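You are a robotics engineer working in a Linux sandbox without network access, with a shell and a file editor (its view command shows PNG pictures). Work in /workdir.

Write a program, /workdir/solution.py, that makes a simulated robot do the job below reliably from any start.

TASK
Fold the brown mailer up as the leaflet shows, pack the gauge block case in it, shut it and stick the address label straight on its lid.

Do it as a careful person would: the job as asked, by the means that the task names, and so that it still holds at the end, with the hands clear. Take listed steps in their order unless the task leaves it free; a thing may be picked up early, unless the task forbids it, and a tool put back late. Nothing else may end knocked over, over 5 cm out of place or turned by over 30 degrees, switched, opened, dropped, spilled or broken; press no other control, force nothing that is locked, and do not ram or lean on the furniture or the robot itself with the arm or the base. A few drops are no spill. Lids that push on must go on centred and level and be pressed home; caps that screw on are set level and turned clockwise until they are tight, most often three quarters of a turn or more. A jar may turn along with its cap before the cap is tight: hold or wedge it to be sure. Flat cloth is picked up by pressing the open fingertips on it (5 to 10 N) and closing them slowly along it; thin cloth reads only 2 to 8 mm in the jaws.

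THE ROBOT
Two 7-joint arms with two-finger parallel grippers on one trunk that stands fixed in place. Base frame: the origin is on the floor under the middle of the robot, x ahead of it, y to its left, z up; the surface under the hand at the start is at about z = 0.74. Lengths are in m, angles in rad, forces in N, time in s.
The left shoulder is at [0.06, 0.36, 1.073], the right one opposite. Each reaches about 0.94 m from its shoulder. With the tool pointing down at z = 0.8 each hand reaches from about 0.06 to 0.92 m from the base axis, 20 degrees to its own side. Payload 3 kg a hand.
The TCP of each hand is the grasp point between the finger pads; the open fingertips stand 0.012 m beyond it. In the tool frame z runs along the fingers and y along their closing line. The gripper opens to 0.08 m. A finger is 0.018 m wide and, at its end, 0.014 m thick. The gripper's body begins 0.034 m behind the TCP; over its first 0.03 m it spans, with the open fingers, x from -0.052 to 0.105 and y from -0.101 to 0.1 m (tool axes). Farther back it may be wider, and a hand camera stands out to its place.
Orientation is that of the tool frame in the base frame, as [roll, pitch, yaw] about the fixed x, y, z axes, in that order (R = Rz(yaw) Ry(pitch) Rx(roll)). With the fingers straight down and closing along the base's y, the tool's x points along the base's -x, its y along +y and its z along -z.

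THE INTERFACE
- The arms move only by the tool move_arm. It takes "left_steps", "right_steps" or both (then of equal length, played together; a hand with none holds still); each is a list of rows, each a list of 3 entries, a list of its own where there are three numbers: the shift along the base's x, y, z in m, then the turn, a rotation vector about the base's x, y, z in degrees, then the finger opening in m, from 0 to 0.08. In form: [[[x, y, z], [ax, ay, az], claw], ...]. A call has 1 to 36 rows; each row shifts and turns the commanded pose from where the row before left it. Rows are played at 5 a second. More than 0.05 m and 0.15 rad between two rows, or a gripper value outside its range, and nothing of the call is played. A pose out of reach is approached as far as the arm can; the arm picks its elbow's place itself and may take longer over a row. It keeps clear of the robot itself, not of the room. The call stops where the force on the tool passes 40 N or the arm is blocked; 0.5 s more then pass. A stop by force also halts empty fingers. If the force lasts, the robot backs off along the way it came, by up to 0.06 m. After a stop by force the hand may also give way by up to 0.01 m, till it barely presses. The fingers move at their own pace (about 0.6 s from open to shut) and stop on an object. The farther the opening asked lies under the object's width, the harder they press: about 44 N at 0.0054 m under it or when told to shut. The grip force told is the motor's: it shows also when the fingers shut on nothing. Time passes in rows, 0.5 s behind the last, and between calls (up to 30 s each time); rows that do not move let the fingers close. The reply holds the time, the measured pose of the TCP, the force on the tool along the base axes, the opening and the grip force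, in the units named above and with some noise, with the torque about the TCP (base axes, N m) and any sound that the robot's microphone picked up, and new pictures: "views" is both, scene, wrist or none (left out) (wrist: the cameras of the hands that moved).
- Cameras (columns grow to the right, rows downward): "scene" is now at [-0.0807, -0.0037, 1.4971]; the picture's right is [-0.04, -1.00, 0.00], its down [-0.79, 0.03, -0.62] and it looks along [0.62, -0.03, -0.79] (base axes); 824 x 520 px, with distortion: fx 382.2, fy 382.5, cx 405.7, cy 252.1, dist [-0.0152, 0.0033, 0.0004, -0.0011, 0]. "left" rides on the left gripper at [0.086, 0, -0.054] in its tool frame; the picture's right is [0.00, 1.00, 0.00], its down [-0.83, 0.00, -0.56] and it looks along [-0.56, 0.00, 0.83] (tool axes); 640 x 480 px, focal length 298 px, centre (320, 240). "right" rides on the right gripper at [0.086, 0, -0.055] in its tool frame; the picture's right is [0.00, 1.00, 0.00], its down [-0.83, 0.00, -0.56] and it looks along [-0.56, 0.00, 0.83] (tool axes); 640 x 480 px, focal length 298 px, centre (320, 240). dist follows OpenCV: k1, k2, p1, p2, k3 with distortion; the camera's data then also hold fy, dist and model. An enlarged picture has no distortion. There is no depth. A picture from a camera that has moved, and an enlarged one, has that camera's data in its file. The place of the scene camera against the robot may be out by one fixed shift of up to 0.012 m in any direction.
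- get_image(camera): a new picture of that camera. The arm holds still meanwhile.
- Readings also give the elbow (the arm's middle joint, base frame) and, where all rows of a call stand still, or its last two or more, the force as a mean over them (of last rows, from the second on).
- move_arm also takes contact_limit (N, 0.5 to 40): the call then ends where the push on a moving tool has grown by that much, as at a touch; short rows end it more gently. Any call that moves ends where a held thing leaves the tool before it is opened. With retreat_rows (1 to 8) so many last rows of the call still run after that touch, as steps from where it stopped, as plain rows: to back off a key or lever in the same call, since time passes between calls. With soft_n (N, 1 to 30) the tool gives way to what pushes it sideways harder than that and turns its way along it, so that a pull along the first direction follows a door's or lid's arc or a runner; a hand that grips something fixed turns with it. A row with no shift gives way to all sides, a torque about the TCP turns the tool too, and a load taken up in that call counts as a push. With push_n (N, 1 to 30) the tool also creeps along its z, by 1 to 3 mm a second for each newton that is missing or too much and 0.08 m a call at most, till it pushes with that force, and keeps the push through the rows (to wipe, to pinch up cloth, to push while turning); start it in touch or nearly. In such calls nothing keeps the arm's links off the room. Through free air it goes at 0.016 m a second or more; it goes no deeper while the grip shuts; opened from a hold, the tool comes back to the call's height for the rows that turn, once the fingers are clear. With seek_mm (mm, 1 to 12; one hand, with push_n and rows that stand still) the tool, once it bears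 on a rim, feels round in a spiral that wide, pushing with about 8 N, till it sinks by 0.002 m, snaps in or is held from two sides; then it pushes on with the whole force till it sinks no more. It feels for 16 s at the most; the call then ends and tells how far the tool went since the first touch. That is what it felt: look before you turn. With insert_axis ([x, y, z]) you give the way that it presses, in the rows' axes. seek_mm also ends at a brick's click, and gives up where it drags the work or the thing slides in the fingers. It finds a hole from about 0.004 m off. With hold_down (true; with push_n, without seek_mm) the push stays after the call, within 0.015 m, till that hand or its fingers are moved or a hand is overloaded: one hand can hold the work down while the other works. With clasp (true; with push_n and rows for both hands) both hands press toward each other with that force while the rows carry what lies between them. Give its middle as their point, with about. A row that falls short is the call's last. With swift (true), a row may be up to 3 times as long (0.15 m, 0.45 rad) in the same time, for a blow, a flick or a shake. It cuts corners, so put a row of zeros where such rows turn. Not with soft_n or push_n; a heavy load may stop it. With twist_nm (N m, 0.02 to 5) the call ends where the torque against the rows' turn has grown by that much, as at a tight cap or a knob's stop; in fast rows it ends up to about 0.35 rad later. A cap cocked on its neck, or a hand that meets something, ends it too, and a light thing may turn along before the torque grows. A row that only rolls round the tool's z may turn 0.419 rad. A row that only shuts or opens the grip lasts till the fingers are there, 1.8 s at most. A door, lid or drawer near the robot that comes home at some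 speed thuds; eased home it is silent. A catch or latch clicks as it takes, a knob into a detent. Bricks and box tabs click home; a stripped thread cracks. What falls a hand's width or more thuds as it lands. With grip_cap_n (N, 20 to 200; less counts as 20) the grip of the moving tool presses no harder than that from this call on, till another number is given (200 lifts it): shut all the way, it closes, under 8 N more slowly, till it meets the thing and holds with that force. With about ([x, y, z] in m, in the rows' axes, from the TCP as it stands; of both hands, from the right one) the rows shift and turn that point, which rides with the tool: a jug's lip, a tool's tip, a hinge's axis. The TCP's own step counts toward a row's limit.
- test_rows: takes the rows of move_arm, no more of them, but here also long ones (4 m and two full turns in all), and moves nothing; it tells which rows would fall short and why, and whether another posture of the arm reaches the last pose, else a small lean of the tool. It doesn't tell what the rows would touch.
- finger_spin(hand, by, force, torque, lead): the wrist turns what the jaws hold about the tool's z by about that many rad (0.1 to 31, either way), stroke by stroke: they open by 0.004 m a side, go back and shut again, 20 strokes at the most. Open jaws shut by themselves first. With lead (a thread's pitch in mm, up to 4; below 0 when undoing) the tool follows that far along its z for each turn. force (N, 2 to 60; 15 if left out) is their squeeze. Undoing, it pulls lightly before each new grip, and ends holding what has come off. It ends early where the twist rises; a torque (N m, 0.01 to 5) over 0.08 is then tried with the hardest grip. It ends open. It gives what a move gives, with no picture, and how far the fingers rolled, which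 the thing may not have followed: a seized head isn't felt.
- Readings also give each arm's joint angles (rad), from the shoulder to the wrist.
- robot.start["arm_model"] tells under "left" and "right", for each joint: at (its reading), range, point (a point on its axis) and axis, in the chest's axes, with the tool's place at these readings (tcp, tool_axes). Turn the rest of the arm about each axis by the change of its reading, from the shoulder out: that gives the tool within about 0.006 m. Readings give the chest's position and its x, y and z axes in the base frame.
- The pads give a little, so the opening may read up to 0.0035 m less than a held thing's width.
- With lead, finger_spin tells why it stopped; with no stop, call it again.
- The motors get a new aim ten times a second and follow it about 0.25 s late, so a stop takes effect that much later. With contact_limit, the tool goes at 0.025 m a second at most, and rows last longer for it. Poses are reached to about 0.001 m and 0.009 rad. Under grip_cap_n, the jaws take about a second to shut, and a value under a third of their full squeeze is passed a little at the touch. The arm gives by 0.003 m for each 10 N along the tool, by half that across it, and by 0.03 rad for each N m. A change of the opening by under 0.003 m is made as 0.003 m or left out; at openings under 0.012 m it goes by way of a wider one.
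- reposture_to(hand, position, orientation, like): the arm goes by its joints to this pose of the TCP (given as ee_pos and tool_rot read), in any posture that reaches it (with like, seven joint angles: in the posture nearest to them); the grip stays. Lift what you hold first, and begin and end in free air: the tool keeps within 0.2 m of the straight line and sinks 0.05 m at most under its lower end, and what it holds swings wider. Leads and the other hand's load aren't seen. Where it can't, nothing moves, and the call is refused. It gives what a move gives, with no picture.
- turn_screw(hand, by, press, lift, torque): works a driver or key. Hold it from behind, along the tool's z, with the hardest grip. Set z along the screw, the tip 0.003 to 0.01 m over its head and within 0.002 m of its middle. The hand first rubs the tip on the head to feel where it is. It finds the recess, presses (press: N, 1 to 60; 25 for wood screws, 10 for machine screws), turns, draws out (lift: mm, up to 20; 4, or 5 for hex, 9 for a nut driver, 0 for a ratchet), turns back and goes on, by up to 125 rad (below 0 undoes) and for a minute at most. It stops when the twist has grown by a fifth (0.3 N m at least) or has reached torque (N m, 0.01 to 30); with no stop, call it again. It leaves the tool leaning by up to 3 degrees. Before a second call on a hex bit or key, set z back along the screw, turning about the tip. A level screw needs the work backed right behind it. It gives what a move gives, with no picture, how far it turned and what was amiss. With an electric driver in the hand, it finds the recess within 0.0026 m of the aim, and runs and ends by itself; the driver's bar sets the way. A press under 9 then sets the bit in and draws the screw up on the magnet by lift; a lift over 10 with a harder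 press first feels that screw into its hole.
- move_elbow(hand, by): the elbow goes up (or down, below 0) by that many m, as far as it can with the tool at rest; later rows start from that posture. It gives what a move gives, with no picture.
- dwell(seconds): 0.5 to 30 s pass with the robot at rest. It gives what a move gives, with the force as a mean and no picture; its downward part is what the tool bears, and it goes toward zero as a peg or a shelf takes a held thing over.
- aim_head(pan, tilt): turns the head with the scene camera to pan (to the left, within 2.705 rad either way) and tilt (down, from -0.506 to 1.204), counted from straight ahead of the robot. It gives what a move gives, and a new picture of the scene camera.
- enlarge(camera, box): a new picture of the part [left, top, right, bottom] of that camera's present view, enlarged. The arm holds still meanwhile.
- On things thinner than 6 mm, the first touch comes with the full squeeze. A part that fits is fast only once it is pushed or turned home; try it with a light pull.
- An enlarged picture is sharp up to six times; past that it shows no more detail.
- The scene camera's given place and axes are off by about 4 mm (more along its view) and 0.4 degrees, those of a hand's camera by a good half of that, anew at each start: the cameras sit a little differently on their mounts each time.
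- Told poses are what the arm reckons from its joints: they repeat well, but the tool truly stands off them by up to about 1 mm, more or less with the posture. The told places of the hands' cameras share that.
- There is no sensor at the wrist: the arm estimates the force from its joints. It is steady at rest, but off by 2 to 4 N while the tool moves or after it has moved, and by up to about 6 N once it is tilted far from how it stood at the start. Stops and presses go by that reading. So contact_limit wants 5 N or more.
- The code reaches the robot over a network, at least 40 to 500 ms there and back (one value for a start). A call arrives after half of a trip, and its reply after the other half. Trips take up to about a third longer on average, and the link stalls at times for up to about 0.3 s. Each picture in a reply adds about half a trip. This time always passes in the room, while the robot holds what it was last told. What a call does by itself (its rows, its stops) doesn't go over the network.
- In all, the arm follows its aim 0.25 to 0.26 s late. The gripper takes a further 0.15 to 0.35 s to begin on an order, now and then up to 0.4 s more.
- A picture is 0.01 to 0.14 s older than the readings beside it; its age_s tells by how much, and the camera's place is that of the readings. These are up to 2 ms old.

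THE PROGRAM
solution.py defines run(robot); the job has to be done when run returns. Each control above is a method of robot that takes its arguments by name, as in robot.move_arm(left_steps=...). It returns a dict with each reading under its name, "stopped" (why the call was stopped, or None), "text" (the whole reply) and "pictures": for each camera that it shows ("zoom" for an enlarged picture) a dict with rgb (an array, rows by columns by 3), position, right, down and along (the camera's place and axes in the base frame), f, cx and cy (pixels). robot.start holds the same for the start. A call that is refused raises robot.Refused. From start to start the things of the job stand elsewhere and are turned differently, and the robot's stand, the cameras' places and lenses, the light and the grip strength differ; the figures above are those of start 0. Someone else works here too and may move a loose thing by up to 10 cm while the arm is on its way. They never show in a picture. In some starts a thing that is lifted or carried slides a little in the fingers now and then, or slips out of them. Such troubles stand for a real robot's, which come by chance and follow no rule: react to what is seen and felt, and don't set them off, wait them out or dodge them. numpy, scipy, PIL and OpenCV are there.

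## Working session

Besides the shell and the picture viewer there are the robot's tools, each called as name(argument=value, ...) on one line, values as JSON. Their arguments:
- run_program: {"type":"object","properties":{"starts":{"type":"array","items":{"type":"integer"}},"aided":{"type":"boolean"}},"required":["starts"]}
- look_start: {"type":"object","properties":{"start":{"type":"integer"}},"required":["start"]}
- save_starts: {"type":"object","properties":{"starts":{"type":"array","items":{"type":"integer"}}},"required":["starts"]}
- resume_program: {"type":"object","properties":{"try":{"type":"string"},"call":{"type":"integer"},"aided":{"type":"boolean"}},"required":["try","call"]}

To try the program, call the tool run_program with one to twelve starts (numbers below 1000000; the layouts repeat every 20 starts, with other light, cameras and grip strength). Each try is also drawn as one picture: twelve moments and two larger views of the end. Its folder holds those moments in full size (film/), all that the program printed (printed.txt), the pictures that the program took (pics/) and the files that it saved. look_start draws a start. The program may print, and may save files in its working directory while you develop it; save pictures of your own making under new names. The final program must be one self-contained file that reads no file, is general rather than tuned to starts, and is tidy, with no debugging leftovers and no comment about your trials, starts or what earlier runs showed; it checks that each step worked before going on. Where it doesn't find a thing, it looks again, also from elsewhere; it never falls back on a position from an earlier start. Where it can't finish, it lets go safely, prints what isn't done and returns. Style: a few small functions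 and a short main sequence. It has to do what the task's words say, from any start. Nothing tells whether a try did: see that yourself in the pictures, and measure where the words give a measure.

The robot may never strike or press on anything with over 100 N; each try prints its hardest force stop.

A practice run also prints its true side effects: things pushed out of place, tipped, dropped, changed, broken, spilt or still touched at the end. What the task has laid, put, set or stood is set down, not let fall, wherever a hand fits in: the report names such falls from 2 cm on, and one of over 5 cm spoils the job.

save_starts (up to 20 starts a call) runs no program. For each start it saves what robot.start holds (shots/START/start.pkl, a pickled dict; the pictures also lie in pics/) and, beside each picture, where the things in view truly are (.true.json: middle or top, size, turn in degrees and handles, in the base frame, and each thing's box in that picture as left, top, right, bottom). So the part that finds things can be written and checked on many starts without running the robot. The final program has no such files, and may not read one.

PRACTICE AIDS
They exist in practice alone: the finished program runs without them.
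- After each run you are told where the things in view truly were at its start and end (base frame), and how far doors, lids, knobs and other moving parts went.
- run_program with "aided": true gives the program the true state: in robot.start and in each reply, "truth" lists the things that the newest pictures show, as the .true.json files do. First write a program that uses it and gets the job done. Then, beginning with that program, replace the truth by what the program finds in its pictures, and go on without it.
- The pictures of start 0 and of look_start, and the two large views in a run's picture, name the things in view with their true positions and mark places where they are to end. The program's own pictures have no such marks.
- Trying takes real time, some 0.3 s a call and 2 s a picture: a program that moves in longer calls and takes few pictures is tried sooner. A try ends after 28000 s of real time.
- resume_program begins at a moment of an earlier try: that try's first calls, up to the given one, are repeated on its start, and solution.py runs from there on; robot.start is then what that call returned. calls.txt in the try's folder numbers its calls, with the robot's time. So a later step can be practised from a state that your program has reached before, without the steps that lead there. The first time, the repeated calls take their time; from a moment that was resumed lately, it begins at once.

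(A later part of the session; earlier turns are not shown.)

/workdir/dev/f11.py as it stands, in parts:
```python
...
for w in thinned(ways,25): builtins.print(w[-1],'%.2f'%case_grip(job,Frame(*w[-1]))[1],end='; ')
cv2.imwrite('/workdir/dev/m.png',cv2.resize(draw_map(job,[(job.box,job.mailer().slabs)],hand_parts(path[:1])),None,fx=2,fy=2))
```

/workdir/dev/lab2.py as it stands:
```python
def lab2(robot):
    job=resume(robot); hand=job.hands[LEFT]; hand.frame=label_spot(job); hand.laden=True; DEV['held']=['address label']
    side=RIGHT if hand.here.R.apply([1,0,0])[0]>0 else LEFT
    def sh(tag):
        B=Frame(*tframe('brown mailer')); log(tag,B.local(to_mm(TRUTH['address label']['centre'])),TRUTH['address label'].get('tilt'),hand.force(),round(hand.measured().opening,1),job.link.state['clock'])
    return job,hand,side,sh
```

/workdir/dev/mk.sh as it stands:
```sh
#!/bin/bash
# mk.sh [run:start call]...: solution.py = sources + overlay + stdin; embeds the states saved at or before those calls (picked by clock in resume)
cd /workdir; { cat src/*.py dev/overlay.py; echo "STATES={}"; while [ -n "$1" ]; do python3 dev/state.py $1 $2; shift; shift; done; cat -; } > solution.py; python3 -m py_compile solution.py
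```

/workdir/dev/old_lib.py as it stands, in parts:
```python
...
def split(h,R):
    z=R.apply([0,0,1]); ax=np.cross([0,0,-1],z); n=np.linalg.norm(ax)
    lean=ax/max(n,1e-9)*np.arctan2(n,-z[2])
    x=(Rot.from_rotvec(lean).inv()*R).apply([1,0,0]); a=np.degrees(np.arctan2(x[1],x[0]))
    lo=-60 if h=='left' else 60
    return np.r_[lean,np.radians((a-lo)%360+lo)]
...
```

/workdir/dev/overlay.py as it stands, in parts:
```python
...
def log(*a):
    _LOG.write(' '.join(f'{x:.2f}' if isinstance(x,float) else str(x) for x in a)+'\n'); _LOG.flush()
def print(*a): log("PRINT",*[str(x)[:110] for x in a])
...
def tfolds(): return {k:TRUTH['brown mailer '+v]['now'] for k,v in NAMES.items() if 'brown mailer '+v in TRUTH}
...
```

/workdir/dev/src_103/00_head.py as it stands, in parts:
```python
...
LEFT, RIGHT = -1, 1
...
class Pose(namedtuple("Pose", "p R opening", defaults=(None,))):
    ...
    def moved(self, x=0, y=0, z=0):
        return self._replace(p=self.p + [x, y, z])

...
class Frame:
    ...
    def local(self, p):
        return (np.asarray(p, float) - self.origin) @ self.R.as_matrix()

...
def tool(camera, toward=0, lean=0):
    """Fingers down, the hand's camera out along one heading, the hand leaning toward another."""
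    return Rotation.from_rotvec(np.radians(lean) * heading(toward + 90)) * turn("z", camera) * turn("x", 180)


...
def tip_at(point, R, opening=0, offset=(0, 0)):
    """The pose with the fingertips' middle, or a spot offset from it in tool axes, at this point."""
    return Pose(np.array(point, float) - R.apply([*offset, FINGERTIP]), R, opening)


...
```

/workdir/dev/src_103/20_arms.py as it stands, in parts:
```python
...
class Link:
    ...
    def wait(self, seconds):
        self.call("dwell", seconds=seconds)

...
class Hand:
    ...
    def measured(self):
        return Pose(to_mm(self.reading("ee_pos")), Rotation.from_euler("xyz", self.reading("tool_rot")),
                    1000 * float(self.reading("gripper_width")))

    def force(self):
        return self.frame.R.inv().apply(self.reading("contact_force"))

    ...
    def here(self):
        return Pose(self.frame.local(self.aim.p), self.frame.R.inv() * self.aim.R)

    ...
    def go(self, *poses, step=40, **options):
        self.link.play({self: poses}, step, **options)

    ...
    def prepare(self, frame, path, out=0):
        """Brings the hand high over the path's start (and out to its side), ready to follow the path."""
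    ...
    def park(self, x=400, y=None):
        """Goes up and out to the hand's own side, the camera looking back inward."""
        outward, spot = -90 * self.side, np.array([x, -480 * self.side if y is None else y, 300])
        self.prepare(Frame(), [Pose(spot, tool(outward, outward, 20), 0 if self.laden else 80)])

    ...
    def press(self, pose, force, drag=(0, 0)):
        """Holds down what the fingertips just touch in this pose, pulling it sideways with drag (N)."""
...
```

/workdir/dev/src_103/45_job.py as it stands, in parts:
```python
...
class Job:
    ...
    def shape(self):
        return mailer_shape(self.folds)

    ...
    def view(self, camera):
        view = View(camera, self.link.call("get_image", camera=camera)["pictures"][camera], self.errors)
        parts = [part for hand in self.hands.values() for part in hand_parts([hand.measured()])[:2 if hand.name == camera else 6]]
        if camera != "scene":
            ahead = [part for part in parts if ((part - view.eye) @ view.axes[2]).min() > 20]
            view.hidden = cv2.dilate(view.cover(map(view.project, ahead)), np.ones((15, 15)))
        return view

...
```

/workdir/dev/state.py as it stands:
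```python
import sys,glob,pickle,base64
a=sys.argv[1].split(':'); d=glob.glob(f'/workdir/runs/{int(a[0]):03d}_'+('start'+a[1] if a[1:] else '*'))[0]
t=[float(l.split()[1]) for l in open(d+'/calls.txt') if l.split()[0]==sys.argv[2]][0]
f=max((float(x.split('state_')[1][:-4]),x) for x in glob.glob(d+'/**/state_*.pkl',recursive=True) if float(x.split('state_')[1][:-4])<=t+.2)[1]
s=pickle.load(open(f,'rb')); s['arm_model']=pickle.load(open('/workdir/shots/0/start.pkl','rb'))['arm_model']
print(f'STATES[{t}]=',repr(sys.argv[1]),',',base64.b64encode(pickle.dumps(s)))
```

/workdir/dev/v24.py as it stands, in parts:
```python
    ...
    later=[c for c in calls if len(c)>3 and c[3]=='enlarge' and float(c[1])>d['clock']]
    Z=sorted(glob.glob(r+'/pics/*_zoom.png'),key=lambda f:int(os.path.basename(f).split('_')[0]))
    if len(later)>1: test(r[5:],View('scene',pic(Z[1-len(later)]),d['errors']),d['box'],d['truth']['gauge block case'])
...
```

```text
truly, parts that move: brown mailer right lid wing turns from 90 (shut) to 0 (open) degrees: 0 at the start, 0 to 154.6 on the way, 91.1 at the end; brown mailer tuck flap turns from 90 (shut) to 0 (open) degrees: -0 at the start, -0 to 112.9 on the way, 87.9 at the end; brown mailer left inner wall turns from 90 (shut) to 0 (open) degrees: 0 at the start, 0 to 132.6 on the way, 96.8 at the end; brown mailer lid turns from 90 (shut) to 0 (open) degrees: -0 at the start, -1.5 to 91.5 on the way, 91.5 at the end; brown mailer left back ear turns from 90 (shut) to 0 (open) degrees: 0 at the start, -30.3 to 149.3 on the way, 89.4 at the end; brown mailer right back ear turns from 90 (shut) to 0 (open) degrees: 0 at the start, -30.3 to 151.5 on the way, 89.4 at the end; brown mailer back wall turns from 90 (shut) to 0 (open) degrees: -0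 at the start, -0 to 148.9 on the way, 91.2 at the end; brown mailer left lid wing turns from 90 (shut) to 0 (open) degrees: 0 at the start, 0 to 156.5 on the way, 92.3 at the end
The mailer is folded, packed, shut and labelled.

start 207: the program ran to its end; ended at 1336 s after 747 calls; force stops 0; side effects: none; picture: runs/104_start207/film.png
truly, at the start (base frame, m): brown mailer middle [0.562, -0.181, 0.741], turned -77.0 degrees; gauge block case middle [0.733, -0.318, 0.752], turned 11.0 degrees; brown mailer inside top [0.565, -0.18, 0.743], turned -77.0 degrees; address label middle [0.686, 0.148, 0.815], turned -104.0 degrees; brown mailer right front ear middle [0.511, -0.303, 0.741], turned to -0.0 degrees (shut 90.0, open 0.0); brown mailer right wall top middle [0.593, -0.318, 0.741], turned to 0.0 degrees (shut 90.0, open 0.0); brown mailer right inner wall middle [0.599, -0.345, 0.741], turned to 0.0 degrees (shut 90.0, open 0.0); brown mailer right outer wall middle [0.586, -0.291, 0.741], turned to -0.0 degrees (shut 90.0, open 0.0); small round plug gauge middle [0.58, -0.507, 0.786], turned -90.0 degrees; square plug gauge middle [0.524, -0.507, 0.786], turned -90.0 degrees; triangle plug gauge middle [0.636, -0.507, 0.786], turned -90.0 degrees; brown mailer right back ear middle [0.659, -0.269, 0.741], turned to 0.0 degrees (shut 90.0, open 0.0); brown mailer front wall middle [0.487, -0.198, 0.741], turned to 0.0 degrees (shut 90.0, open 0.0); gauge holder middle [0.608, -0.507, 0.748], turned -90.0 degrees; large round plug gauge middle [0.692, -0.507, 0.786], turned -90.0 degrees; brown mailer back wall middle [0.637, -0.164, 0.741], turned to -0.0 degrees (shut 90.0, open 0.0)
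truly, at the end (base frame, m): brown mailer middle [0.478, -0.009, 0.741], turned -84.0 degrees; address label middle [0.481, -0.031, 0.79], turned -84.0 degrees; square plug gauge middle [0.524, -0.507, 0.786], turned -90.0 degrees; small round plug gauge middle [0.58, -0.507, 0.786], turned -90.0 degrees; triangle plug gauge middle [0.636, -0.507, 0.786], turned -90.0 degrees; gauge holder middle [0.608, -0.507, 0.748], turned -90.0 degrees; large round plug gauge middle [0.692, -0.507, 0.786], turned -90.0 degrees; valve block middle [0.598, -0.662, 0.753], turned -90.0 degrees
truly, parts that move: brown mailer right front ear turns from 90 (shut) to 0 (open) degrees: -0 at the start, -42.6 to 154.1 on the way, 89.4 at the end; brown mailer right wall top turns from 90 (shut) to 0 (open) degrees: 0 at the start, 0 to 81.1 on the way, 80.8 at the end; brown mailer right inner wall turns from 90 (shut) to 0 (open) degrees: 0 at the start, 0 to 108.9 on the way, 98.2 at the end; brown mailer right outer wall turns from 90 (shut) to 0 (open) degrees: -0 at the start, -0.1 to 90.5 on the way, 89.5 at the end; brown mailer right back ear turns from 90 (shut) to 0 (open) degrees: 0 at the start, -25.4 to 149.6 on the way, 89.4 at the end; brown mailer front wall turns from 90 (shut) to 0 (open) degrees: 0 at the start, 0 to 150.2 on the way, 89.3 at the end; brown mailer back wall turns from 90 (shut) to 0 (open) degrees: -0 at the start, -0 to 147 on the way, 91.2 at the end; brown mailer left outer wall turns from 90 (shut) to 0 (open) degrees: -0 at the start, -0 to 90.8 on the way, 89.5 at the end
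The mailer is folded, packed, shut and labelled.

start 208: the program ran to its end; ended at 1527 s after 854 calls; force stops 1, the hardest at 40 N; side effects: none; picture: runs/104_start208/film.png
truly, at the start (base frame, m): brown mailer middle [0.374, -0.068, 0.741], turned -80.0 degrees; gauge block case middle [0.532, -0.291, 0.752], turned -147.0 degrees; brown mailer inside top [0.378, -0.068, 0.743], turned -80.0 degrees; address label middle [0.497, 0.179, 0.815], turned -92.0 degrees; label feeder middle [0.54, 0.178, 0.777], turned -92.0 degrees; triangle plug gauge middle [0.486, -0.457, 0.786], turned -90.0 degrees; large round plug gauge middle [0.542, -0.457, 0.786], turned -90.0 degrees; small round plug gauge middle [0.43, -0.457, 0.786], turned -90.0 degrees; brown mailer right inner wall middle [0.402, -0.234, 0.741], turned to 0.0 degrees (shut 90.0, open 0.0); brown mailer right back ear middle [0.466, -0.162, 0.741], turned to 0.0 degrees (shut 90.0, open 0.0); brown mailer right wall top middle [0.397, -0.207, 0.741], turned to 0.0 degrees (shut 90.0, open 0.0); brown mailer right lid wing middle [0.541, -0.136, 0.741], turned to 0.0 degrees (shut 90.0, open 0.0); brown mailer left lid wing middle [0.51, 0.05, 0.741], turned to 0.0 degrees (shut 90.0, open 0.0); square plug gauge middle [0.374, -0.457, 0.786], turned -90.0 degrees; brown mailer right outer wall middle [0.393, -0.18, 0.741], turned to -0.0 degrees (shut 90.0, open 0.0); gauge holder middle [0.458, -0.457, 0.748], turned -90.0 degrees
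truly, at the end (base frame, m): brown mailer middle [0.482, -0.06, 0.741], turned -70.0 degrees; address label middle [0.49, -0.079, 0.79], turned -70.0 degrees; small round plug gauge middle [0.43, -0.457, 0.786], turned -90.0 degrees; square plug gauge middle [0.374, -0.457, 0.786], turned -90.0 degrees; triangle plug gauge middle [0.486, -0.457, 0.786], turned -90.0 degrees; large round plug gauge middle [0.542, -0.457, 0.786], turned -90.0 degrees; gauge holder middle [0.458, -0.457, 0.748], turned -90.0 degrees; valve block middle [0.448, -0.612, 0.753], turned -90.0 degrees; label feeder middle [0.54, 0.178, 0.777], turned -92.0 degrees; brown mailer right wall top middle [0.512, -0.14, 0.791], turned to 81.4 degrees (shut 90.0, open 0.0); brown mailer right front ear middle [0.483, -0.15, 0.765], turned to 89.4 degrees (shut 90.0, open 0.0); brown mailer right outer wall middle [0.513, -0.143, 0.766], turned to 89.5 degrees (shut 90.0, open 0.0)
truly, parts that move: brown mailer right inner wall turns from 90 (shut) to 0 (open) degrees: 0 at the start, 0 to 115.7 on the way, 97.7 at the end; brown mailer right back ear turns from 90 (shut) to 0 (open) degrees: 0 at the start, -38.4 to 149.8 on the way, 89.4 at the end; brown mailer right wall top turns from 90 (shut) to 0 (open) degrees: 0 at the start, 0 to 81.7 on the way, 81.4 at the end; brown mailer right lid wing turns from 90 (shut) to 0 (open) degrees: 0 at the start, 0 to 151 on the way, 88.8 at the end; brown mailer left lid wing turns from 90 (shut) to 0 (open) degrees: 0 at the start, 0 to 157.7 on the way, 92.9 at the end; brown mailer right outer wall turns from 90 (shut) to 0 (open) degrees: -0 at the start, -0.1 to 90.5 on the way, 89.5 at the end; brown mailer right front ear turns from 90 (shut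) to 0 (open) degrees: -0 at the start, -32 to 154 on the way, 89.4 at the end; brown mailer back wall turns from 90 (shut) to 0 (open) degrees: -0 at the start, -0 to 151.1 on the way, 91.2 at the end
Trying to roll the left wall: reposture_to was refused: it found no way there; nothing moved
The mailer is folded, packed, shut and labelled.

start 209: the program ran to its end; ended at 1502 s after 712 calls; force stops 0; side effects: none; picture: runs/104_start209/film.png
truly, at the start (base frame, m): brown mailer middle [0.529, -0.085, 0.741], turned -100.0 degrees; gauge block case middle [0.665, -0.314, 0.752], turned -58.0 degrees; brown mailer inside top [0.533, -0.085, 0.743], turned -100.0 degrees; address label middle [0.628, 0.197, 0.815], turned -92.0 degrees; label feeder middle [0.671, 0.196, 0.777], turned -92.0 degrees; small round plug gauge middle [0.58, -0.457, 0.786], turned -90.0 degrees; triangle plug gauge middle [0.636, -0.457, 0.786], turned -90.0 degrees; square plug gauge middle [0.524, -0.457, 0.786], turned -90.0 degrees; brown mailer left inner wall middle [0.56, 0.081, 0.741], turned to 0.0 degrees (shut 90.0, open 0.0); large round plug gauge middle [0.692, -0.457, 0.786], turned -90.0 degrees; brown mailer right inner wall middle [0.499, -0.25, 0.741], turned to 0.0 degrees (shut 90.0, open 0.0); brown mailer right back ear middle [0.584, -0.204, 0.741], turned to 0.0 degrees (shut 90.0, open 0.0); brown mailer right wall top middle [0.504, -0.223, 0.741], turned to 0.0 degrees (shut 90.0, open 0.0); brown mailer left wall top middle [0.555, 0.054, 0.741], turned to 0.0 degrees (shut 90.0, open 0.0); brown mailer right outer wall middle [0.509, -0.196, 0.741], turned to -0.0 degrees (shut 90.0, open 0.0); brown mailer right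 lid wing middle [0.663, -0.205, 0.741], turned to 0.0 degrees (shut 90.0, open 0.0)
truly, at the end (base frame, m): brown mailer middle [0.504, -0.076, 0.741], turned -91.0 degrees; address label middle [0.501, -0.096, 0.79], turned -90.0 degrees; square plug gauge middle [0.524, -0.457, 0.786], turned -90.0 degrees; small round plug gauge middle [0.58, -0.457, 0.786], turned -90.0 degrees; triangle plug gauge middle [0.636, -0.457, 0.786], turned -90.0 degrees; gauge holder middle [0.608, -0.457, 0.748], turned -90.0 degrees; valve block middle [0.598, -0.612, 0.753], turned -90.0 degrees; large round plug gauge middle [0.692, -0.457, 0.786], turned -90.0 degrees; brown mailer right wall top middle [0.503, -0.161, 0.791], turned to 86.0 degrees (shut 90.0, open 0.0); brown mailer right front ear middle [0.473, -0.161, 0.765], turned to 89.4 degrees (shut 90.0, open 0.0); brown mailer right outer wall middle [0.503, -0.164, 0.766], turned to 89.4 degrees (shut 90.0, open 0.0); brown mailer right inner wall middle [0.503, -0.157, 0.767], turned to 93.2 degrees (shut 90.0, open 0.0); brown mailer right lid wing middle [0.503, -0.152, 0.77], turned to 92.2 degrees (shut 90.0, open 0.0)
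truly, parts that move: brown mailer left inner wall turns from 90 (shut) to 0 (open) degrees: 0 at the start, 0 to 132.7 on the way, 94.5 at the end; brown mailer right inner wall turns from 90 (shut) to 0 (open) degrees: 0 at the start, 0 to 130.7 on the way, 93.2 at the end; brown mailer right back ear turns from 90 (shut) to 0 (open) degrees: 0 at the start, -27.8 to 151 on the way, 89.4 at the end; brown mailer right wall top turns from 90 (shut) to 0 (open) degrees: 0 at the start, 0 to 87.8 on the way, 86 at the end; brown mailer left wall top turns from 90 (shut) to 0 (open) degrees: 0 at the start, -0.7 to 86.6 on the way, 84.6 at the end; brown mailer right outer wall turns from 90 (shut) to 0 (open) degrees: -0 at the start, -0.1 to 90.7 on the way, 89.4 at the end; brown mailer right lid wing turns from 90 (shut) to 0 (open) degrees: 0 at the start, 0 to 156.1 on the way, 92.2 at the end; brown mailer right front ear turns from 90 (shut) to 0 (open) degrees: -0 at the start, -27.9 to 155.8 on the way, 89.4 at the end
The mailer is folded, packed, shut and labelled.

start 210: the program ran to its end; ended at 1977 s after 903 calls; force stops 1, the hardest at 40 N; side effects: none; picture: runs/104_start210/film.png
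truly, at the start (base frame, m): brown mailer middle [0.404, 0.087, 0.741], turned -114.0 degrees; gauge block case middle [0.518, -0.189, 0.752], turned 150.0 degrees; brown mailer inside top [0.408, 0.086, 0.743], turned -114.0 degrees; address label middle [0.54, 0.242, 0.815], turned -74.0 degrees; label feeder middle [0.581, 0.255, 0.777], turned -74.0 degrees; brown mailer left inner wall middle [0.472, 0.241, 0.741], turned to 0.0 degrees (shut 90.0, open 0.0); triangle plug gauge middle [0.486, -0.357, 0.786], turned -90.0 degrees; brown mailer left wall top middle [0.461, 0.216, 0.741], turned to 0.0 degrees (shut 90.0, open 0.0); large round plug gauge middle [0.542, -0.357, 0.786], turned -90.0 degrees; small round plug gauge middle [0.43, -0.357, 0.786], turned -90.0 degrees; brown mailer left outer wall middle [0.45, 0.191, 0.741], turned to -0.0 degrees (shut 90.0, open 0.0); brown mailer left front ear middle [0.378, 0.216, 0.741], turned to -0.0 degrees (shut 90.0, open 0.0); brown mailer right lid wing middle [0.507, -0.061, 0.741], turned to 0.0 degrees (shut 90.0, open 0.0); brown mailer left back ear middle [0.517, 0.156, 0.741], turned to 0.0 degrees (shut 90.0, open 0.0); square plug gauge middle [0.374, -0.357, 0.786], turned -90.0 degrees; brown mailer right back ear middle [0.431, -0.042, 0.741], turned to 0.0 degrees (shut 90.0, open 0.0)
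truly, at the end (base frame, m): brown mailer middle [0.464, -0.005, 0.741], turned -76.0 degrees; address label middle [0.465, -0.026, 0.79], turned -76.0 degrees; small round plug gauge middle [0.43, -0.357, 0.786], turned -90.0 degrees; square plug gauge middle [0.374, -0.357, 0.786], turned -90.0 degrees; triangle plug gauge middle [0.486, -0.357, 0.786], turned -90.0 degrees; valve block middle [0.448, -0.512, 0.753], turned -90.0 degrees; large round plug gauge middle [0.542, -0.357, 0.786], turned -90.0 degrees; gauge holder middle [0.458, -0.357, 0.748], turned -90.0 degrees; label feeder middle [0.581, 0.255, 0.777], turned -74.0 degrees
truly, parts that move: brown mailer left inner wall turns from 90 (shut) to 0 (open) degrees: 0 at the start, 0 to 131.2 on the way, 93.2 at the end; brown mailer left wall top turns from 90 (shut) to 0 (open) degrees: 0 at the start, -0.7 to 88.3 on the way, 85.9 at the end; brown mailer left outer wall turns from 90 (shut) to 0 (open) degrees: -0 at the start, -0.1 to 90.6 on the way, 89.4 at the end; brown mailer left front ear turns from 90 (shut) to 0 (open) degrees: -0 at the start, -33.1 to 153.5 on the way, 89.4 at the end; brown mailer right lid wing turns from 90 (shut) to 0 (open) degrees: 0 at the start, 0 to 152.2 on the way, 89.6 at the end; brown mailer left back ear turns from 90 (shut) to 0 (open) degrees: 0 at the start, -29.5 to 151 on the way, 89.4 at the end; brown mailer right back ear turns from 90 (shut) to 0 (open) degrees: 0 at the start, -29.5 to 150.4 on the way, 89.4 at the end; brown mailer right inner wall turns from 90 (shut) to 0 (open) degrees: 0 at the start, 0 to 105.8 on the way, 94.9 at the end
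Trying to raise the front wall: stopped in row 6 (right hand): the force on the tool passed its limit at 40 N (the readings are from after the stop); the commanded pose is now the measured one
The mailer is folded, packed, shut and labelled.

start 211: the program ran to its end; ended at 1706 s after 873 calls; force stops 1, the hardest at 40 N; side effects: none; picture: runs/104_start211/film.png
truly, at the start (base frame, m): brown mailer middle [0.491, -0.011, 0.741], turned 74.0 degrees; gauge block case middle [0.521, -0.216, 0.752], turned 39.0 degrees; brown mailer inside top [0.487, -0.01, 0.743], turned 74.0 degrees; address label middle [0.581, 0.273, 0.815], turned -62.0 degrees; label feeder middle [0.619, 0.294, 0.777], turned -62.0 degrees; brown mailer right inner wall middle [0.538, 0.15, 0.741], turned to 0.0 degrees (shut 90.0, open 0.0); triangle plug gauge middle [0.536, -0.357, 0.786], turned -90.0 degrees; small round plug gauge middle [0.48, -0.357, 0.786], turned -90.0 degrees; brown mailer left front ear middle [0.533, -0.136, 0.741], turned to -0.0 degrees (shut 90.0, open 0.0); brown mailer right wall top middle [0.531, 0.124, 0.741], turned to 0.0 degrees (shut 90.0, open 0.0); large round plug gauge middle [0.592, -0.357, 0.786], turned -90.0 degrees; brown mailer left inner wall middle [0.443, -0.173, 0.741], turned to 0.0 degrees (shut 90.0, open 0.0); brown mailer left wall top middle [0.451, -0.146, 0.741], turned to 0.0 degrees (shut 90.0, open 0.0); square plug gauge middle [0.424, -0.357, 0.786], turned -90.0 degrees; brown mailer left outer wall middle [0.459, -0.12, 0.741], turned to -0.0 degrees (shut 90.0, open 0.0); mailer leaflet middle [0.835, 0.065, 0.873], turned -83.0 degrees
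truly, at the end (base frame, m): brown mailer middle [0.447, 0.027, 0.741], turned -76.0 degrees; address label middle [0.45, 0.008, 0.79], turned -76.0 degrees; square plug gauge middle [0.424, -0.357, 0.786], turned -90.0 degrees; small round plug gauge middle [0.48, -0.357, 0.786], turned -90.0 degrees; valve block middle [0.498, -0.512, 0.753], turned -90.0 degrees; triangle plug gauge middle [0.536, -0.357, 0.786], turned -90.0 degrees; gauge holder middle [0.508, -0.357, 0.748], turned -90.0 degrees; large round plug gauge middle [0.592, -0.357, 0.786], turned -90.0 degrees; label feeder middle [0.619, 0.294, 0.777], turned -62.0 degrees; brown mailer left wall top middle [0.426, 0.109, 0.791], turned to 79.3 degrees (shut 90.0, open 0.0)
truly, parts that move: brown mailer right inner wall turns from 90 (shut) to 0 (open) degrees: 0 at the start, 0 to 138.8 on the way, 93 at the end; brown mailer left front ear turns from 90 (shut) to 0 (open) degrees: -0 at the start, -28.3 to 153.4 on the way, 89.4 at the end; brown mailer right wall top turns from 90 (shut) to 0 (open) degrees: 0 at the start, 0 to 88.4 on the way, 86.1 at the end; brown mailer left inner wall turns from 90 (shut) to 0 (open) degrees: 0 at the start, 0 to 130.7 on the way, 99.7 at the end; brown mailer left wall top turns from 90 (shut) to 0 (open) degrees: 0 at the start, -0.7 to 81.5 on the way, 79.3 at the end; brown mailer left outer wall turns from 90 (shut) to 0 (open) degrees: -0 at the start, -0.1 to 90.5 on the way, 89.5 at the end; brown mailer front wall turns from 90 (shut) to 0 (open) degrees: 0 at the start, 0 to 146.8 on the way, 89.4 at the end; brown mailer left back ear turns from 90 (shut) to 0 (open) degrees: 0 at the start, -27.9 to 149.3 on the way, 89.4 at the end
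Trying to raise the front wall: stopped in row 5 (right hand): the force on the tool passed its limit at 40 N (the readings are from after the stop); the commanded pose is now the measured one
The mailer is folded, packed, shut and labelled.
```

```bash
cd /workdir; ls runs/104_start200 runs/104_start200/film; ls runs/104_start200/pics | tail -4; python3 -c "
from PIL import Image
import glob
for f in sorted(glob.glob('runs/104_start200/film/*'))[-3:]: print(f, Image.open(f).size)
print(Image.open('runs/104_start200/film.png').size)"
```

```text
runs/104_start200:
calls.txt
film
film.png
pics
printed.txt
solution.py

runs/104_start200/film:
00_0s.png
01_38s.png
02_86s.png
03_138s.png
04_230s.png
05_356s.png
06_545s.png
07_676s.png
08_834s.png
09_1029s.png
10_1228s.png
11_1433s.png
860_right.json
860_right.png
861_zoom.json
861_zoom.png
runs/104_start200/film/09_1029s.png (640, 400)
runs/104_start200/film/10_1228s.png (640, 400)
runs/104_start200/film/11_1433s.png (640, 400)
(1280, 1000)
```

View /workdir/runs/104_start200/film.png

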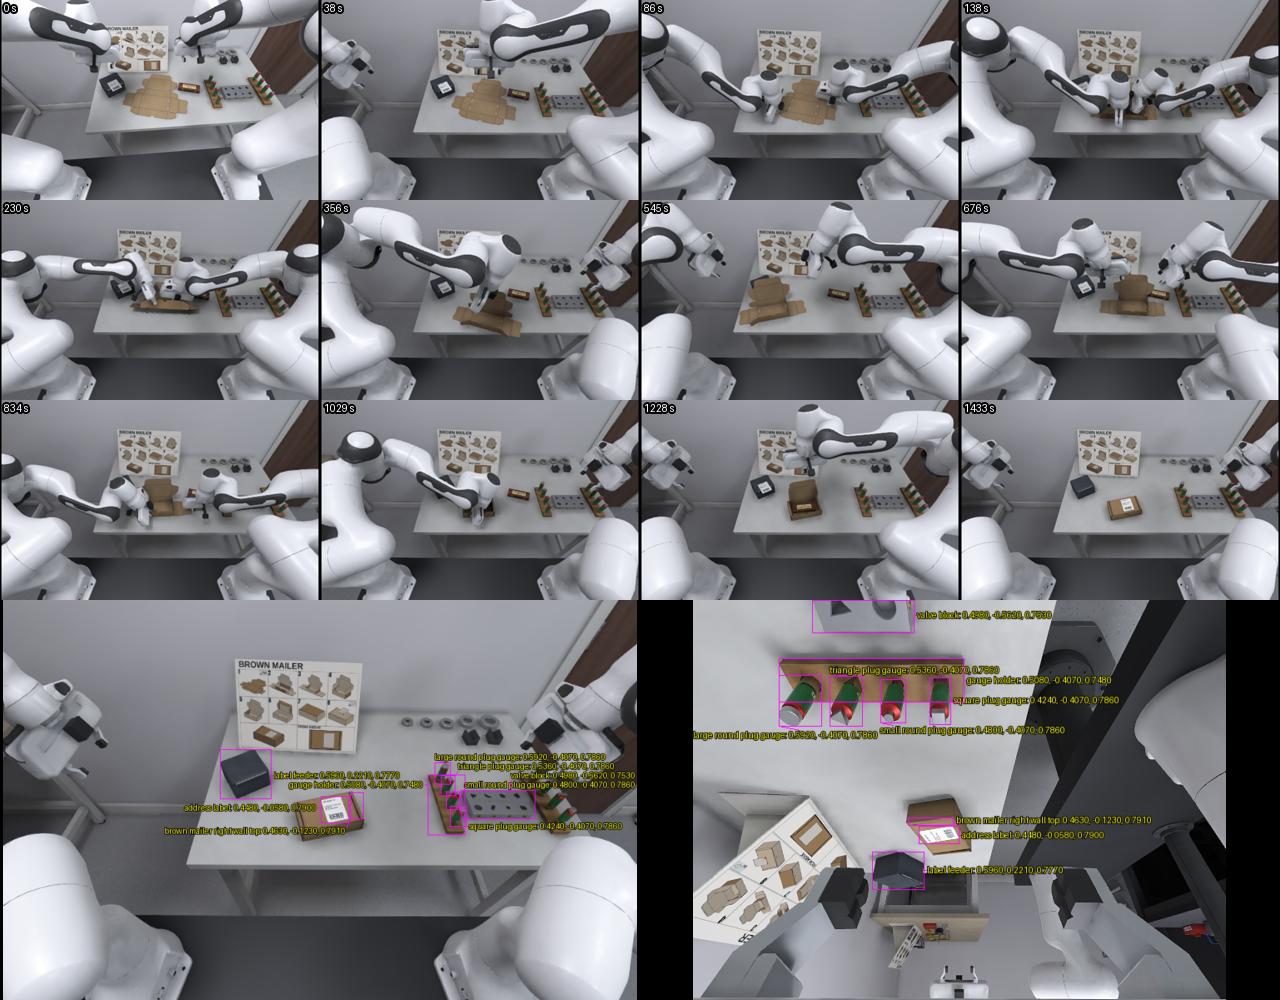

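```bash
cd /workdir; cat > dev/ends.py <<'E'
import sys,glob,cv2,numpy as np,json
ims=[]
for d in sorted(glob.glob(f'runs/{sys.argv[1]}_start*')):
    z=sorted(glob.glob(d+'/pics/*_zoom.png'),key=lambda f:int(f.split('/')[-1].split('_')[0]))
    im=cv2.imread(z[-1]); h,w=im.shape[:2]; im=cv2.resize(im[:,(w-h)//2-40:(w+h)//2+40],(400,340),interpolation=cv2.INTER_AREA)
    cv2.putText(im,d.split('start')[1],(5,22),0,.7,(0,255,255),2); ims.append(im)
while len(ims)%4: ims.append(0*ims[0])
cv2.imwrite('dev/m.png',np.vstack([np.hstack(ims[k:k+4]) for k in range(0,len(ims),4)]))
E
python3 dev/ends.py 104; cat runs/104_start208/printed.txt; grep -v "move_arm\|reposture_to\|get_image\|enlarge\|dwell" runs/104_start208/calls.txt | head
```

```text
Trying to roll the left wall: reposture_to was refused: it found no way there; nothing moved
The mailer is folded, packed, shut and labelled.
5 14.1 s aim_head
```

View /workdir/dev/m.png

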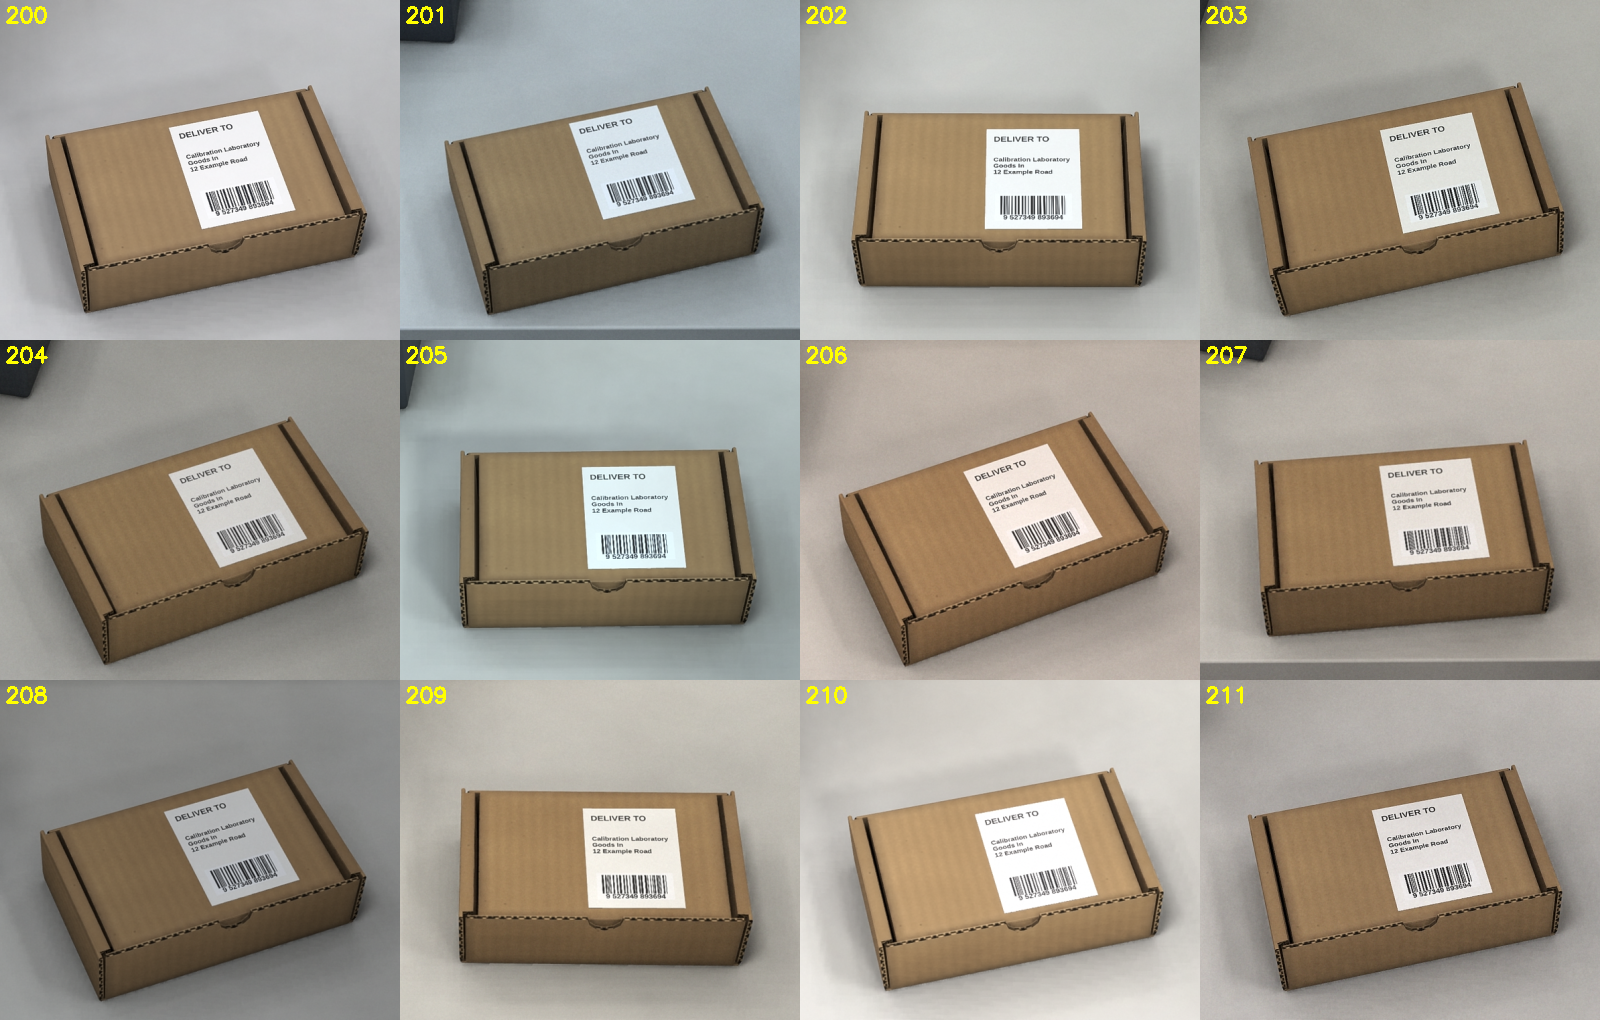

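```bash
cd /workdir; for s in 120 124 125 127 128 131 134 135 136; do echo "== $s"; grep -h "roll .* wall:\|click" runs/095_start$s/log.txt | cut -c1-110 | head -8; done | sed 's/err.*F/F/; s/>> *//; s/heard//' | cut -c1-70 | paste - - - | cut -c1-200
{ cat dev/lab2.py; cat <<'E'
def run(robot):
    job,hand,side,sh=lab2(robot)
    hand.park(); hand=job.hands[RIGHT]
    K=['right wall','right rim','right liner']
    for y,f in ((-24,15),(-24,25),(0,30)):
        p=tip_at((83,y,52.5),tool(0),0)
        hand.prepare(job.box,[p]); hand.press(p,f); job.link.wait(1); job.view('right'); log('pressed',f,hand.force(),job.box.local(hand.measured().p),{k:tfolds()[k] for k in K})
        hand.go(hand.here.moved(z=15),step=3); job.link.wait(3); job.view('right'); log('free',{k:tfolds()[k] for k in K})
E
} | dev/mk.sh 95:127 670
```

```text
== 120	@856.2 : click, click	@878.6 roll left wall: LOW=90 LWT=80 LIW=99 F 26
@953.5 : click, click	@975.7 roll right wall: ROW=89 RWT=87 RIW=92 F 26	== 124
@739.6 : click, click	@766.2 roll left wall: LOW=90 LWT=82 LIW=97 F 23	@843.0 : click, click
@867.6 roll right wall: ROW=89 RWT=87 RIW=92 F 26	== 125	@831.5 : click, click
@855.1 roll left wall: LOW=89 LWT=86 LIW=93 F 23	@965.5 : click, click	@991.1 roll right wall: ROW=89 RWT=86 RIW=93 F 25
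== 127	@806.5 : click, click	@828.0 roll left wall: LOW=90 LWT=80 LIW=99 F 24
@892.0 : click, click	@913.0 roll right wall: ROW=90 RWT=80 RIW=98 F 12	== 128
@793.2 : click, click	@813.4 roll left wall: LOW=89 LWT=86 LIW=94 F 24	@910.6 : click, click
@931.2 roll right wall: ROW=89 RWT=83 RIW=96 F 24	== 131	@1042.8 : click, click
@1066.3 roll left wall: LOW=89 LWT=88 LIW=91 F 25	@1148.3 : click, click	@1170.5 roll right wall: ROW=89 RWT=86 RIW=93 F 23
== 134	@674.4 : click, click	@694.4 roll left wall: LOW=89 LWT=82 LIW=97 F 27
@794.5 : click, click	@813.3 roll right wall: ROW=90 RWT=82 RIW=97 F 8	== 135
@881.6 : click, click	@906.0 roll left wall: LOW=90 LWT=80 LIW=99 F 29	@993.2 : click, click
@1017.6 roll right wall: ROW=89 RWT=87 RIW=92 F 24	== 136	@837.2 : click, click
@858.7 roll left wall: LOW=89 LWT=86 LIW=93 F 27	@934.5 : click, click	@957.2 roll right wall: ROW=89 RWT=87 RIW=92 F 24
```

resume_program(try="095_start127", call=670, aided=true)

```text
start 127: the program ran to its end; ended at 1346 s after 46 calls; force stops 0; side effects: parcel label is still touched; picture: runs/105_start127/film.png
truly, at the start (base frame, m): brown mailer middle [0.562, -0.181, 0.741], turned -77.0 degrees; gauge block case middle [0.733, -0.317, 0.752], turned 11.0 degrees; brown mailer inside top [0.566, -0.18, 0.743], turned -77.0 degrees; address label middle [0.686, 0.148, 0.815], turned -104.0 degrees; square plug gauge middle [0.524, -0.507, 0.786], turned -90.0 degrees; small round plug gauge middle [0.58, -0.507, 0.786], turned -90.0 degrees; brown mailer right front ear middle [0.512, -0.302, 0.741], turned to -0.0 degrees (shut 90.0, open 0.0); brown mailer right inner wall middle [0.599, -0.345, 0.741], turned to 0.0 degrees (shut 90.0, open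 0.0); brown mailer right wall top middle [0.593, -0.318, 0.741], turned to 0.0 degrees (shut 90.0, open 0.0); brown mailer right outer wall middle [0.587, -0.291, 0.741], turned to -0.0 degrees (shut 90.0, open 0.0); triangle plug gauge middle [0.636, -0.507, 0.786], turned -90.0 degrees; brown mailer front wall middle [0.487, -0.198, 0.741], turned to 0.0 degrees (shut 90.0, open 0.0); gauge holder middle [0.608, -0.507, 0.748], turned -90.0 degrees; brown mailer right back ear middle [0.659, -0.269, 0.741], turned to 0.0 degrees (shut 90.0, open 0.0); large round plug gauge middle [0.692, -0.507, 0.786], turned -90.0 degrees; brown mailer back wall middle [0.637, -0.164, 0.741], turned to -0.0 degrees (shut 90.0, open 0.0)
truly, at the end (base frame, m): brown mailer middle [0.478, -0.008, 0.741], turned -73.0 degrees; brown mailer inside top [0.482, -0.007, 0.743], turned -73.0 degrees; address label middle [0.4, 0.463, 1.002], turned -90.0 degrees; brown mailer right wall top middle [0.503, -0.09, 0.79], turned to 89.7 degrees (shut 90.0, open 0.0); brown mailer right lid wing middle [0.5, -0.081, 0.771], turned to 92.0 degrees (shut 90.0, open 0.0); brown mailer right inner wall middle [0.502, -0.086, 0.766], turned to 89.5 degrees (shut 90.0, open 0.0); brown mailer right outer wall middle [0.504, -0.093, 0.766], turned to 89.4 degrees (shut 90.0, open 0.0); brown mailer right front ear middle [0.474, -0.098, 0.765], turned to 89.4 degrees (shut 90.0, open 0.0); brown mailer lid middle [0.479, -0.008, 0.789], turned to 91.1 degrees (shut 90.0, open 0.0); brown mailer tuck flap middle [0.431, -0.023, 0.766], turned to 88.4 degrees (shut 90.0, open 0.0); brown mailer back wall middle [0.528, 0.007, 0.766], turned to 91.0 degrees (shut 90.0, open 0.0); brown mailer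 front wall middle [0.428, -0.023, 0.766], turned to 89.3 degrees (shut 90.0, open 0.0); brown mailer left lid wing middle [0.456, 0.065, 0.771], turned to 90.2 degrees (shut 90.0, open 0.0); brown mailer left wall top middle [0.454, 0.073, 0.791], turned to 79.5 degrees (shut 90.0, open 0.0); brown mailer left inner wall middle [0.455, 0.07, 0.768], turned to 99.6 degrees (shut 90.0, open 0.0); brown mailer left outer wall middle [0.453, 0.077, 0.766], turned to 89.5 degrees (shut 90.0, open 0.0)
truly, parts that move: brown mailer right front ear turns from 90 (shut) to 0 (open) degrees: -0 at the start, -0 to 90.1 on the way, 89.4 at the end; brown mailer right inner wall turns from 90 (shut) to 0 (open) degrees: 0 at the start, 0 to 98.5 on the way, 89.5 at the end; brown mailer right wall top turns from 90 (shut) to 0 (open) degrees: 0 at the start, 0 to 90.9 on the way, 89.7 at the end; brown mailer right outer wall turns from 90 (shut) to 0 (open) degrees: -0 at the start, -0 to 90.5 on the way, 89.4 at the end; brown mailer front wall turns from 90 (shut) to 0 (open) degrees: 0 at the start, 0 to 89.3 on the way, 89.3 at the end; brown mailer right back ear turns from 90 (shut) to 0 (open) degrees: 0 at the start, 0 to 0 on the way, 0 at the end; brown mailer back wall turns from 90 (shut) to 0 (open) degrees: -0 at the start, -0 to 91.5 on the way, 91 at the end; brown mailer lid turns from 90 (shut) to 0 (open) degrees: 91.1 at the start, 91.1 to 91.1 on the way, 91.1 at the end
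```

```bash
cd /workdir; cat runs/105_start127/log.txt | cut -c1-200; cp dev/final_104.py solution.py
```

```text
pressed 15 [ 2.2  2.6 14.3] [ 82.6 -24.3  63.8] {'right wall': 90.5, 'right rim': 85.8, 'right liner': 94.7}
free {'right wall': 89.4, 'right rim': 85.7, 'right liner': 93.4}
pressed 25 [ 0.7 -0.6 25.6] [ 81.8 -23.6  63.3] {'right wall': 90.5, 'right rim': 89.7, 'right liner': 90.8}
free {'right wall': 89.4, 'right rim': 88.9, 'right liner': 90.3}
pressed 30 [-0.3  2.7 27.7] [82.4 -0.6 63.2] {'right wall': 90.5, 'right rim': 90.9, 'right liner': 89.6}
free {'right wall': 89.4, 'right rim': 89.7, 'right liner': 89.5}
```

```bash
cd /workdir; for s in 210 211 205 208; do echo "== $s"; awk '{c=substr($4,1,1); if($4=="get_image")c="I"; if($4=="enlarge")c="Z"; if($4=="dwell")c="D["$1"@"$2"]"; if($4=="reposture_to")c="r"; printf "%s",c} END{print ""}' runs/104_start$s/calls.txt | sed 's/\(mr\)\{2,\}/~/g' | cut -c1-900; done; head -3 runs/104_start210/calls.txt
```

```text
== 210
~aIZmrImrImrI~ImrImrI~IZ~IZZ~mImmmmmmmD[56@124.5]mmmmmrmmmm~ZIIZ~mImmmmmmmmmmmm~ZII~mImmmmmmmmmmmm~ZII~mImmmmmmmmmmmmm~ZIIZ~mImmmmmmmmD[172@399.8]mmm~ZIIZ~mImmmmmmmmmm~ZII~mImmmmmmmmmmmmD[225@505.5]mmmmmmmm~ZIIZ~mImmmmmmmmmm~ZII~mImmmmmmmmD[279@622.0]mmmm~ZIIZ~mImmmmmmmmmm~ZII~mImmmmmmmD[328@728.5]mmmm~ZIIZ~mImmmmmmmmD[355@791.3]mmmm~ZIIZ~mImmmmmmmmmmm~ZII~mImmmmmmmD[405@902.6]mmmm~ZIIZ~mImmmmmmmD[431@965.8]mmmm~ZIIZ~mImmmmmmmmmm~ZII~mImmmmmmmmmmmmmD[486@1086.6]mD[488@1090.4]mmmmmmmmmmmmmmmmmmmmmmmmmmm~ZIIZ~mImmmmmmmmmmm~ZII~mImmmmmmmmmmmmmD[567@1264.3]mmmmmmmmmmmmD[580@1292.8]mmmmmmmmm~ZIIZ~mImmmmmmmmmm~ZII~mImmmmmmmD[634@1401.4]mmmmmm~ZIIZ~mImmmmmmmD[662@1460.8]mmmmmm~ZIIZ~mImmmmmmmmmm~ZII~IZmrmImmmmImImmmmmm~ZIIZZ~ZIIZZ~mImmmmmmmmmm~ZII~mImmmmD[774@1674.9]mm~ZIIZ~mImmmmmmmmmD[800@1743.8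]mmm~ZIIZ~mImmmmmmmmD[826@1810.8]mmm~ZII~IZmrmImmmmmm~mImmmmmm~ZIIZZZ~mImmmmm~ZIIZ~
== 211
~aIZmrImrImrI~ImrImrI~IZ~IZZ~mImmmmmmmmmmmm~ZII~mImmmmmmmD[81@173.3]mmmmmrmmmm~ZIIZ~mImmmmmmmmmmmm~ZII~mImmmmmmmmmmmm~ZII~mImmmmmmmmmmmmmmm~ZIIZ~mImmmmmmmD[198@424.8]mmm~ZIIZ~mImmmmmmmmmm~ZII~mImmmmmmmmmmmmD[251@519.4]mmmmmmmm~ZIIZ~mImmmmmmmmmm~ZII~mImmmmmmmmD[305@623.9]mmmm~ZIIZ~mImmmmmmmmmm~ZII~mImmmmmmmmD[355@715.5]mmmm~ZIIZ~mImmmmmmmmmm~ZII~mImmmmmmmmD[405@811.3]mmmm~ZIIZ~mImmmmmmmmmm~ZII~mImmmmmmmmD[455@904.0]mmmm~ZIIZ~mImmmmmmmmmm~ZII~mImmmmmmmmD[505@996.6]mmmm~ZIIZ~mImmmmmmmmmm~ZII~mImmmmmmmmmmmmmmmmD[563@1112.1]mmmmmmmmmmmmmmmm~ZIIZ~mImmmmmmmmmmmmmmmmmmmmmmmmmmmmmmmmmmmmmm~ZIIZ~mImmmmmmmD[653@1292.8]mmmmmm~ZIIZ~mImmmmmmmD[681@1347.9]mmmmmm~ZIIZ~mImmmmmmmmmm~ZII~IZmrmImmmmImImmmmmm~ZIIZZ~ZIIZZ~mImmmmD[770@1499.6]mm~ZIIZ~mImmmmmmmmmD[796@1561.8]mmm~ZII~IZmrmImmmmmm~mImmmmmm~ZIIZZZ~mImmmmm~ZIIZ~
== 205
m~aIZmrImrImrI~ImrImrI~IZ~IZZ~mImmmmmmmmmmmm~ZII~mImmmmmmmmmmmm~ZII~mImmmmmmmmmmmmmmm~ZIIZ~mImmmmmmmmD[137@304.1]mmm~ZIIZ~mImmmmmmmmmmmD[166@361.7]mmmD[170@370.7]mmmmmrmmmm~ZIIZ~mImmmmmmmmmmmmD[213@450.1]mmmmmmmm~ZIIZ~mImmmmmmmmmm~ZII~mImmmmmmmmmD[268@561.0]mmmm~ZIIZ~mImmmmmmmmD[295@620.3]mmmm~ZIIZ~mImmmmmmmmmm~ZII~mImmmmmmmmD[345@721.6]mmmm~ZIIZ~mImmmmmmmmmm~ZII~mImmmmmmmmD[395@820.3]mmmm~ZIIZ~mImmmmmmmmD[422@880.1]mmmm~ZIIZ~mImmmmmmmmmm~ZII~mImmmmmmmmmmmmmmmmD[480@1004.1]mD[482@1007.3]mD[484@1009.5]mmmmmmmmmmmmmmmm~ZIIZ~mImmmmmmmmmmmmmD[528@1103.7]mmmmmmmmmmmD[540@1127.5]mmmmmmmmmmmmmmmm~ZIIZ~mImmmmmmmD[578@1202.6]mmmmmm~ZIIZ~mImmmmmmmD[606@1259.2]mmmmmm~ZIIZ~mImmmmmmmmmm~ZII~IZmrmImmmmmm~IZmrmImmmmm~IZmrmImmmmm~IZmrmImmmmImImmmmmm~ZIIZZ~ZIIZZ~mImmmmD[741@1499.0]mm~ZIIZ~mImmmmmmmmmD[767@1565.7]mmm~ZII~IZmrmImmmmmm~mImmmmmm~ZIIZZZ~mImmmmm~ZIIZ~
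== 208
~aIZmrImrImrI~ImrImrI~IZ~IZZ~mImmmmmmmmmmmmm~ZIIZ~mImmmmmmmmmmmmm~ZIIZ~mImmmmmmmD[110@192.8]mmm~ZIIZ~mImmmmmmmmmm~ZII~mImmmmmmmmmmmD[162@277.2]mmmmmmmm~ZIIZ~mImmmmmmmmmm~ZII~mImmmmmmmmmD[217@375.6]mmmm~ZIIZ~mImmmmmmmmmm~ZII~mImmmmmmmmD[267@465.7]mmmmD[272@476.2]mD[274@478.3]mD[276@480.5]mrmD[280@485.3]mD[282@487.3]mD[284@489.5]mrZIIZ~mImmmmmmmmmm~ZII~mImmmmmmmD[327@571.6]mmmmD[332@580.3]mD[334@582.3]mD[336@584.4]mrmD[340@589.6]mD[342@591.6]mD[344@593.6]mrZIIZ~mImmmmmmmmmm~ZII~mImmmmmmmmD[388@673.1]mmmm~ZIIZ~mImmmmmmmmD[415@726.9]mmmm~ZIIZ~mImmmmmmmmmm~ZIIm~ZIIZ~mImmmmmmmmmm~ZII~mImmmmmmmmmmmmmD[510@895.0]mmmmD[515@903.5]mmmD[519@910.5]mmmmmmmmmD[529@925.7]mmmmmmmmmmmmmmmm~ZIIZ~mImmmmmmmmmmmmmmmmmmmmmmmmmm~ZIIZ~mImmmmmmmD[607@1074.3]mmmmmm~ZIIZ~mImmmmmmmD[635@1123.7]mmmmmm~ZIIZ~mImmmmmmmmmm~ZII~IZmrmImmmmImImmmmmm~ZIIZZ~ZIIZZ~mImmmmD[724@1270.7]mm~ZIIZ~mImmmmmmmmmD[750@1330.8]mmm~ZIIZ~mIm
1 1.0 s move_arm
2 6.3 s reposture_to
3 7.6 s move_arm
```

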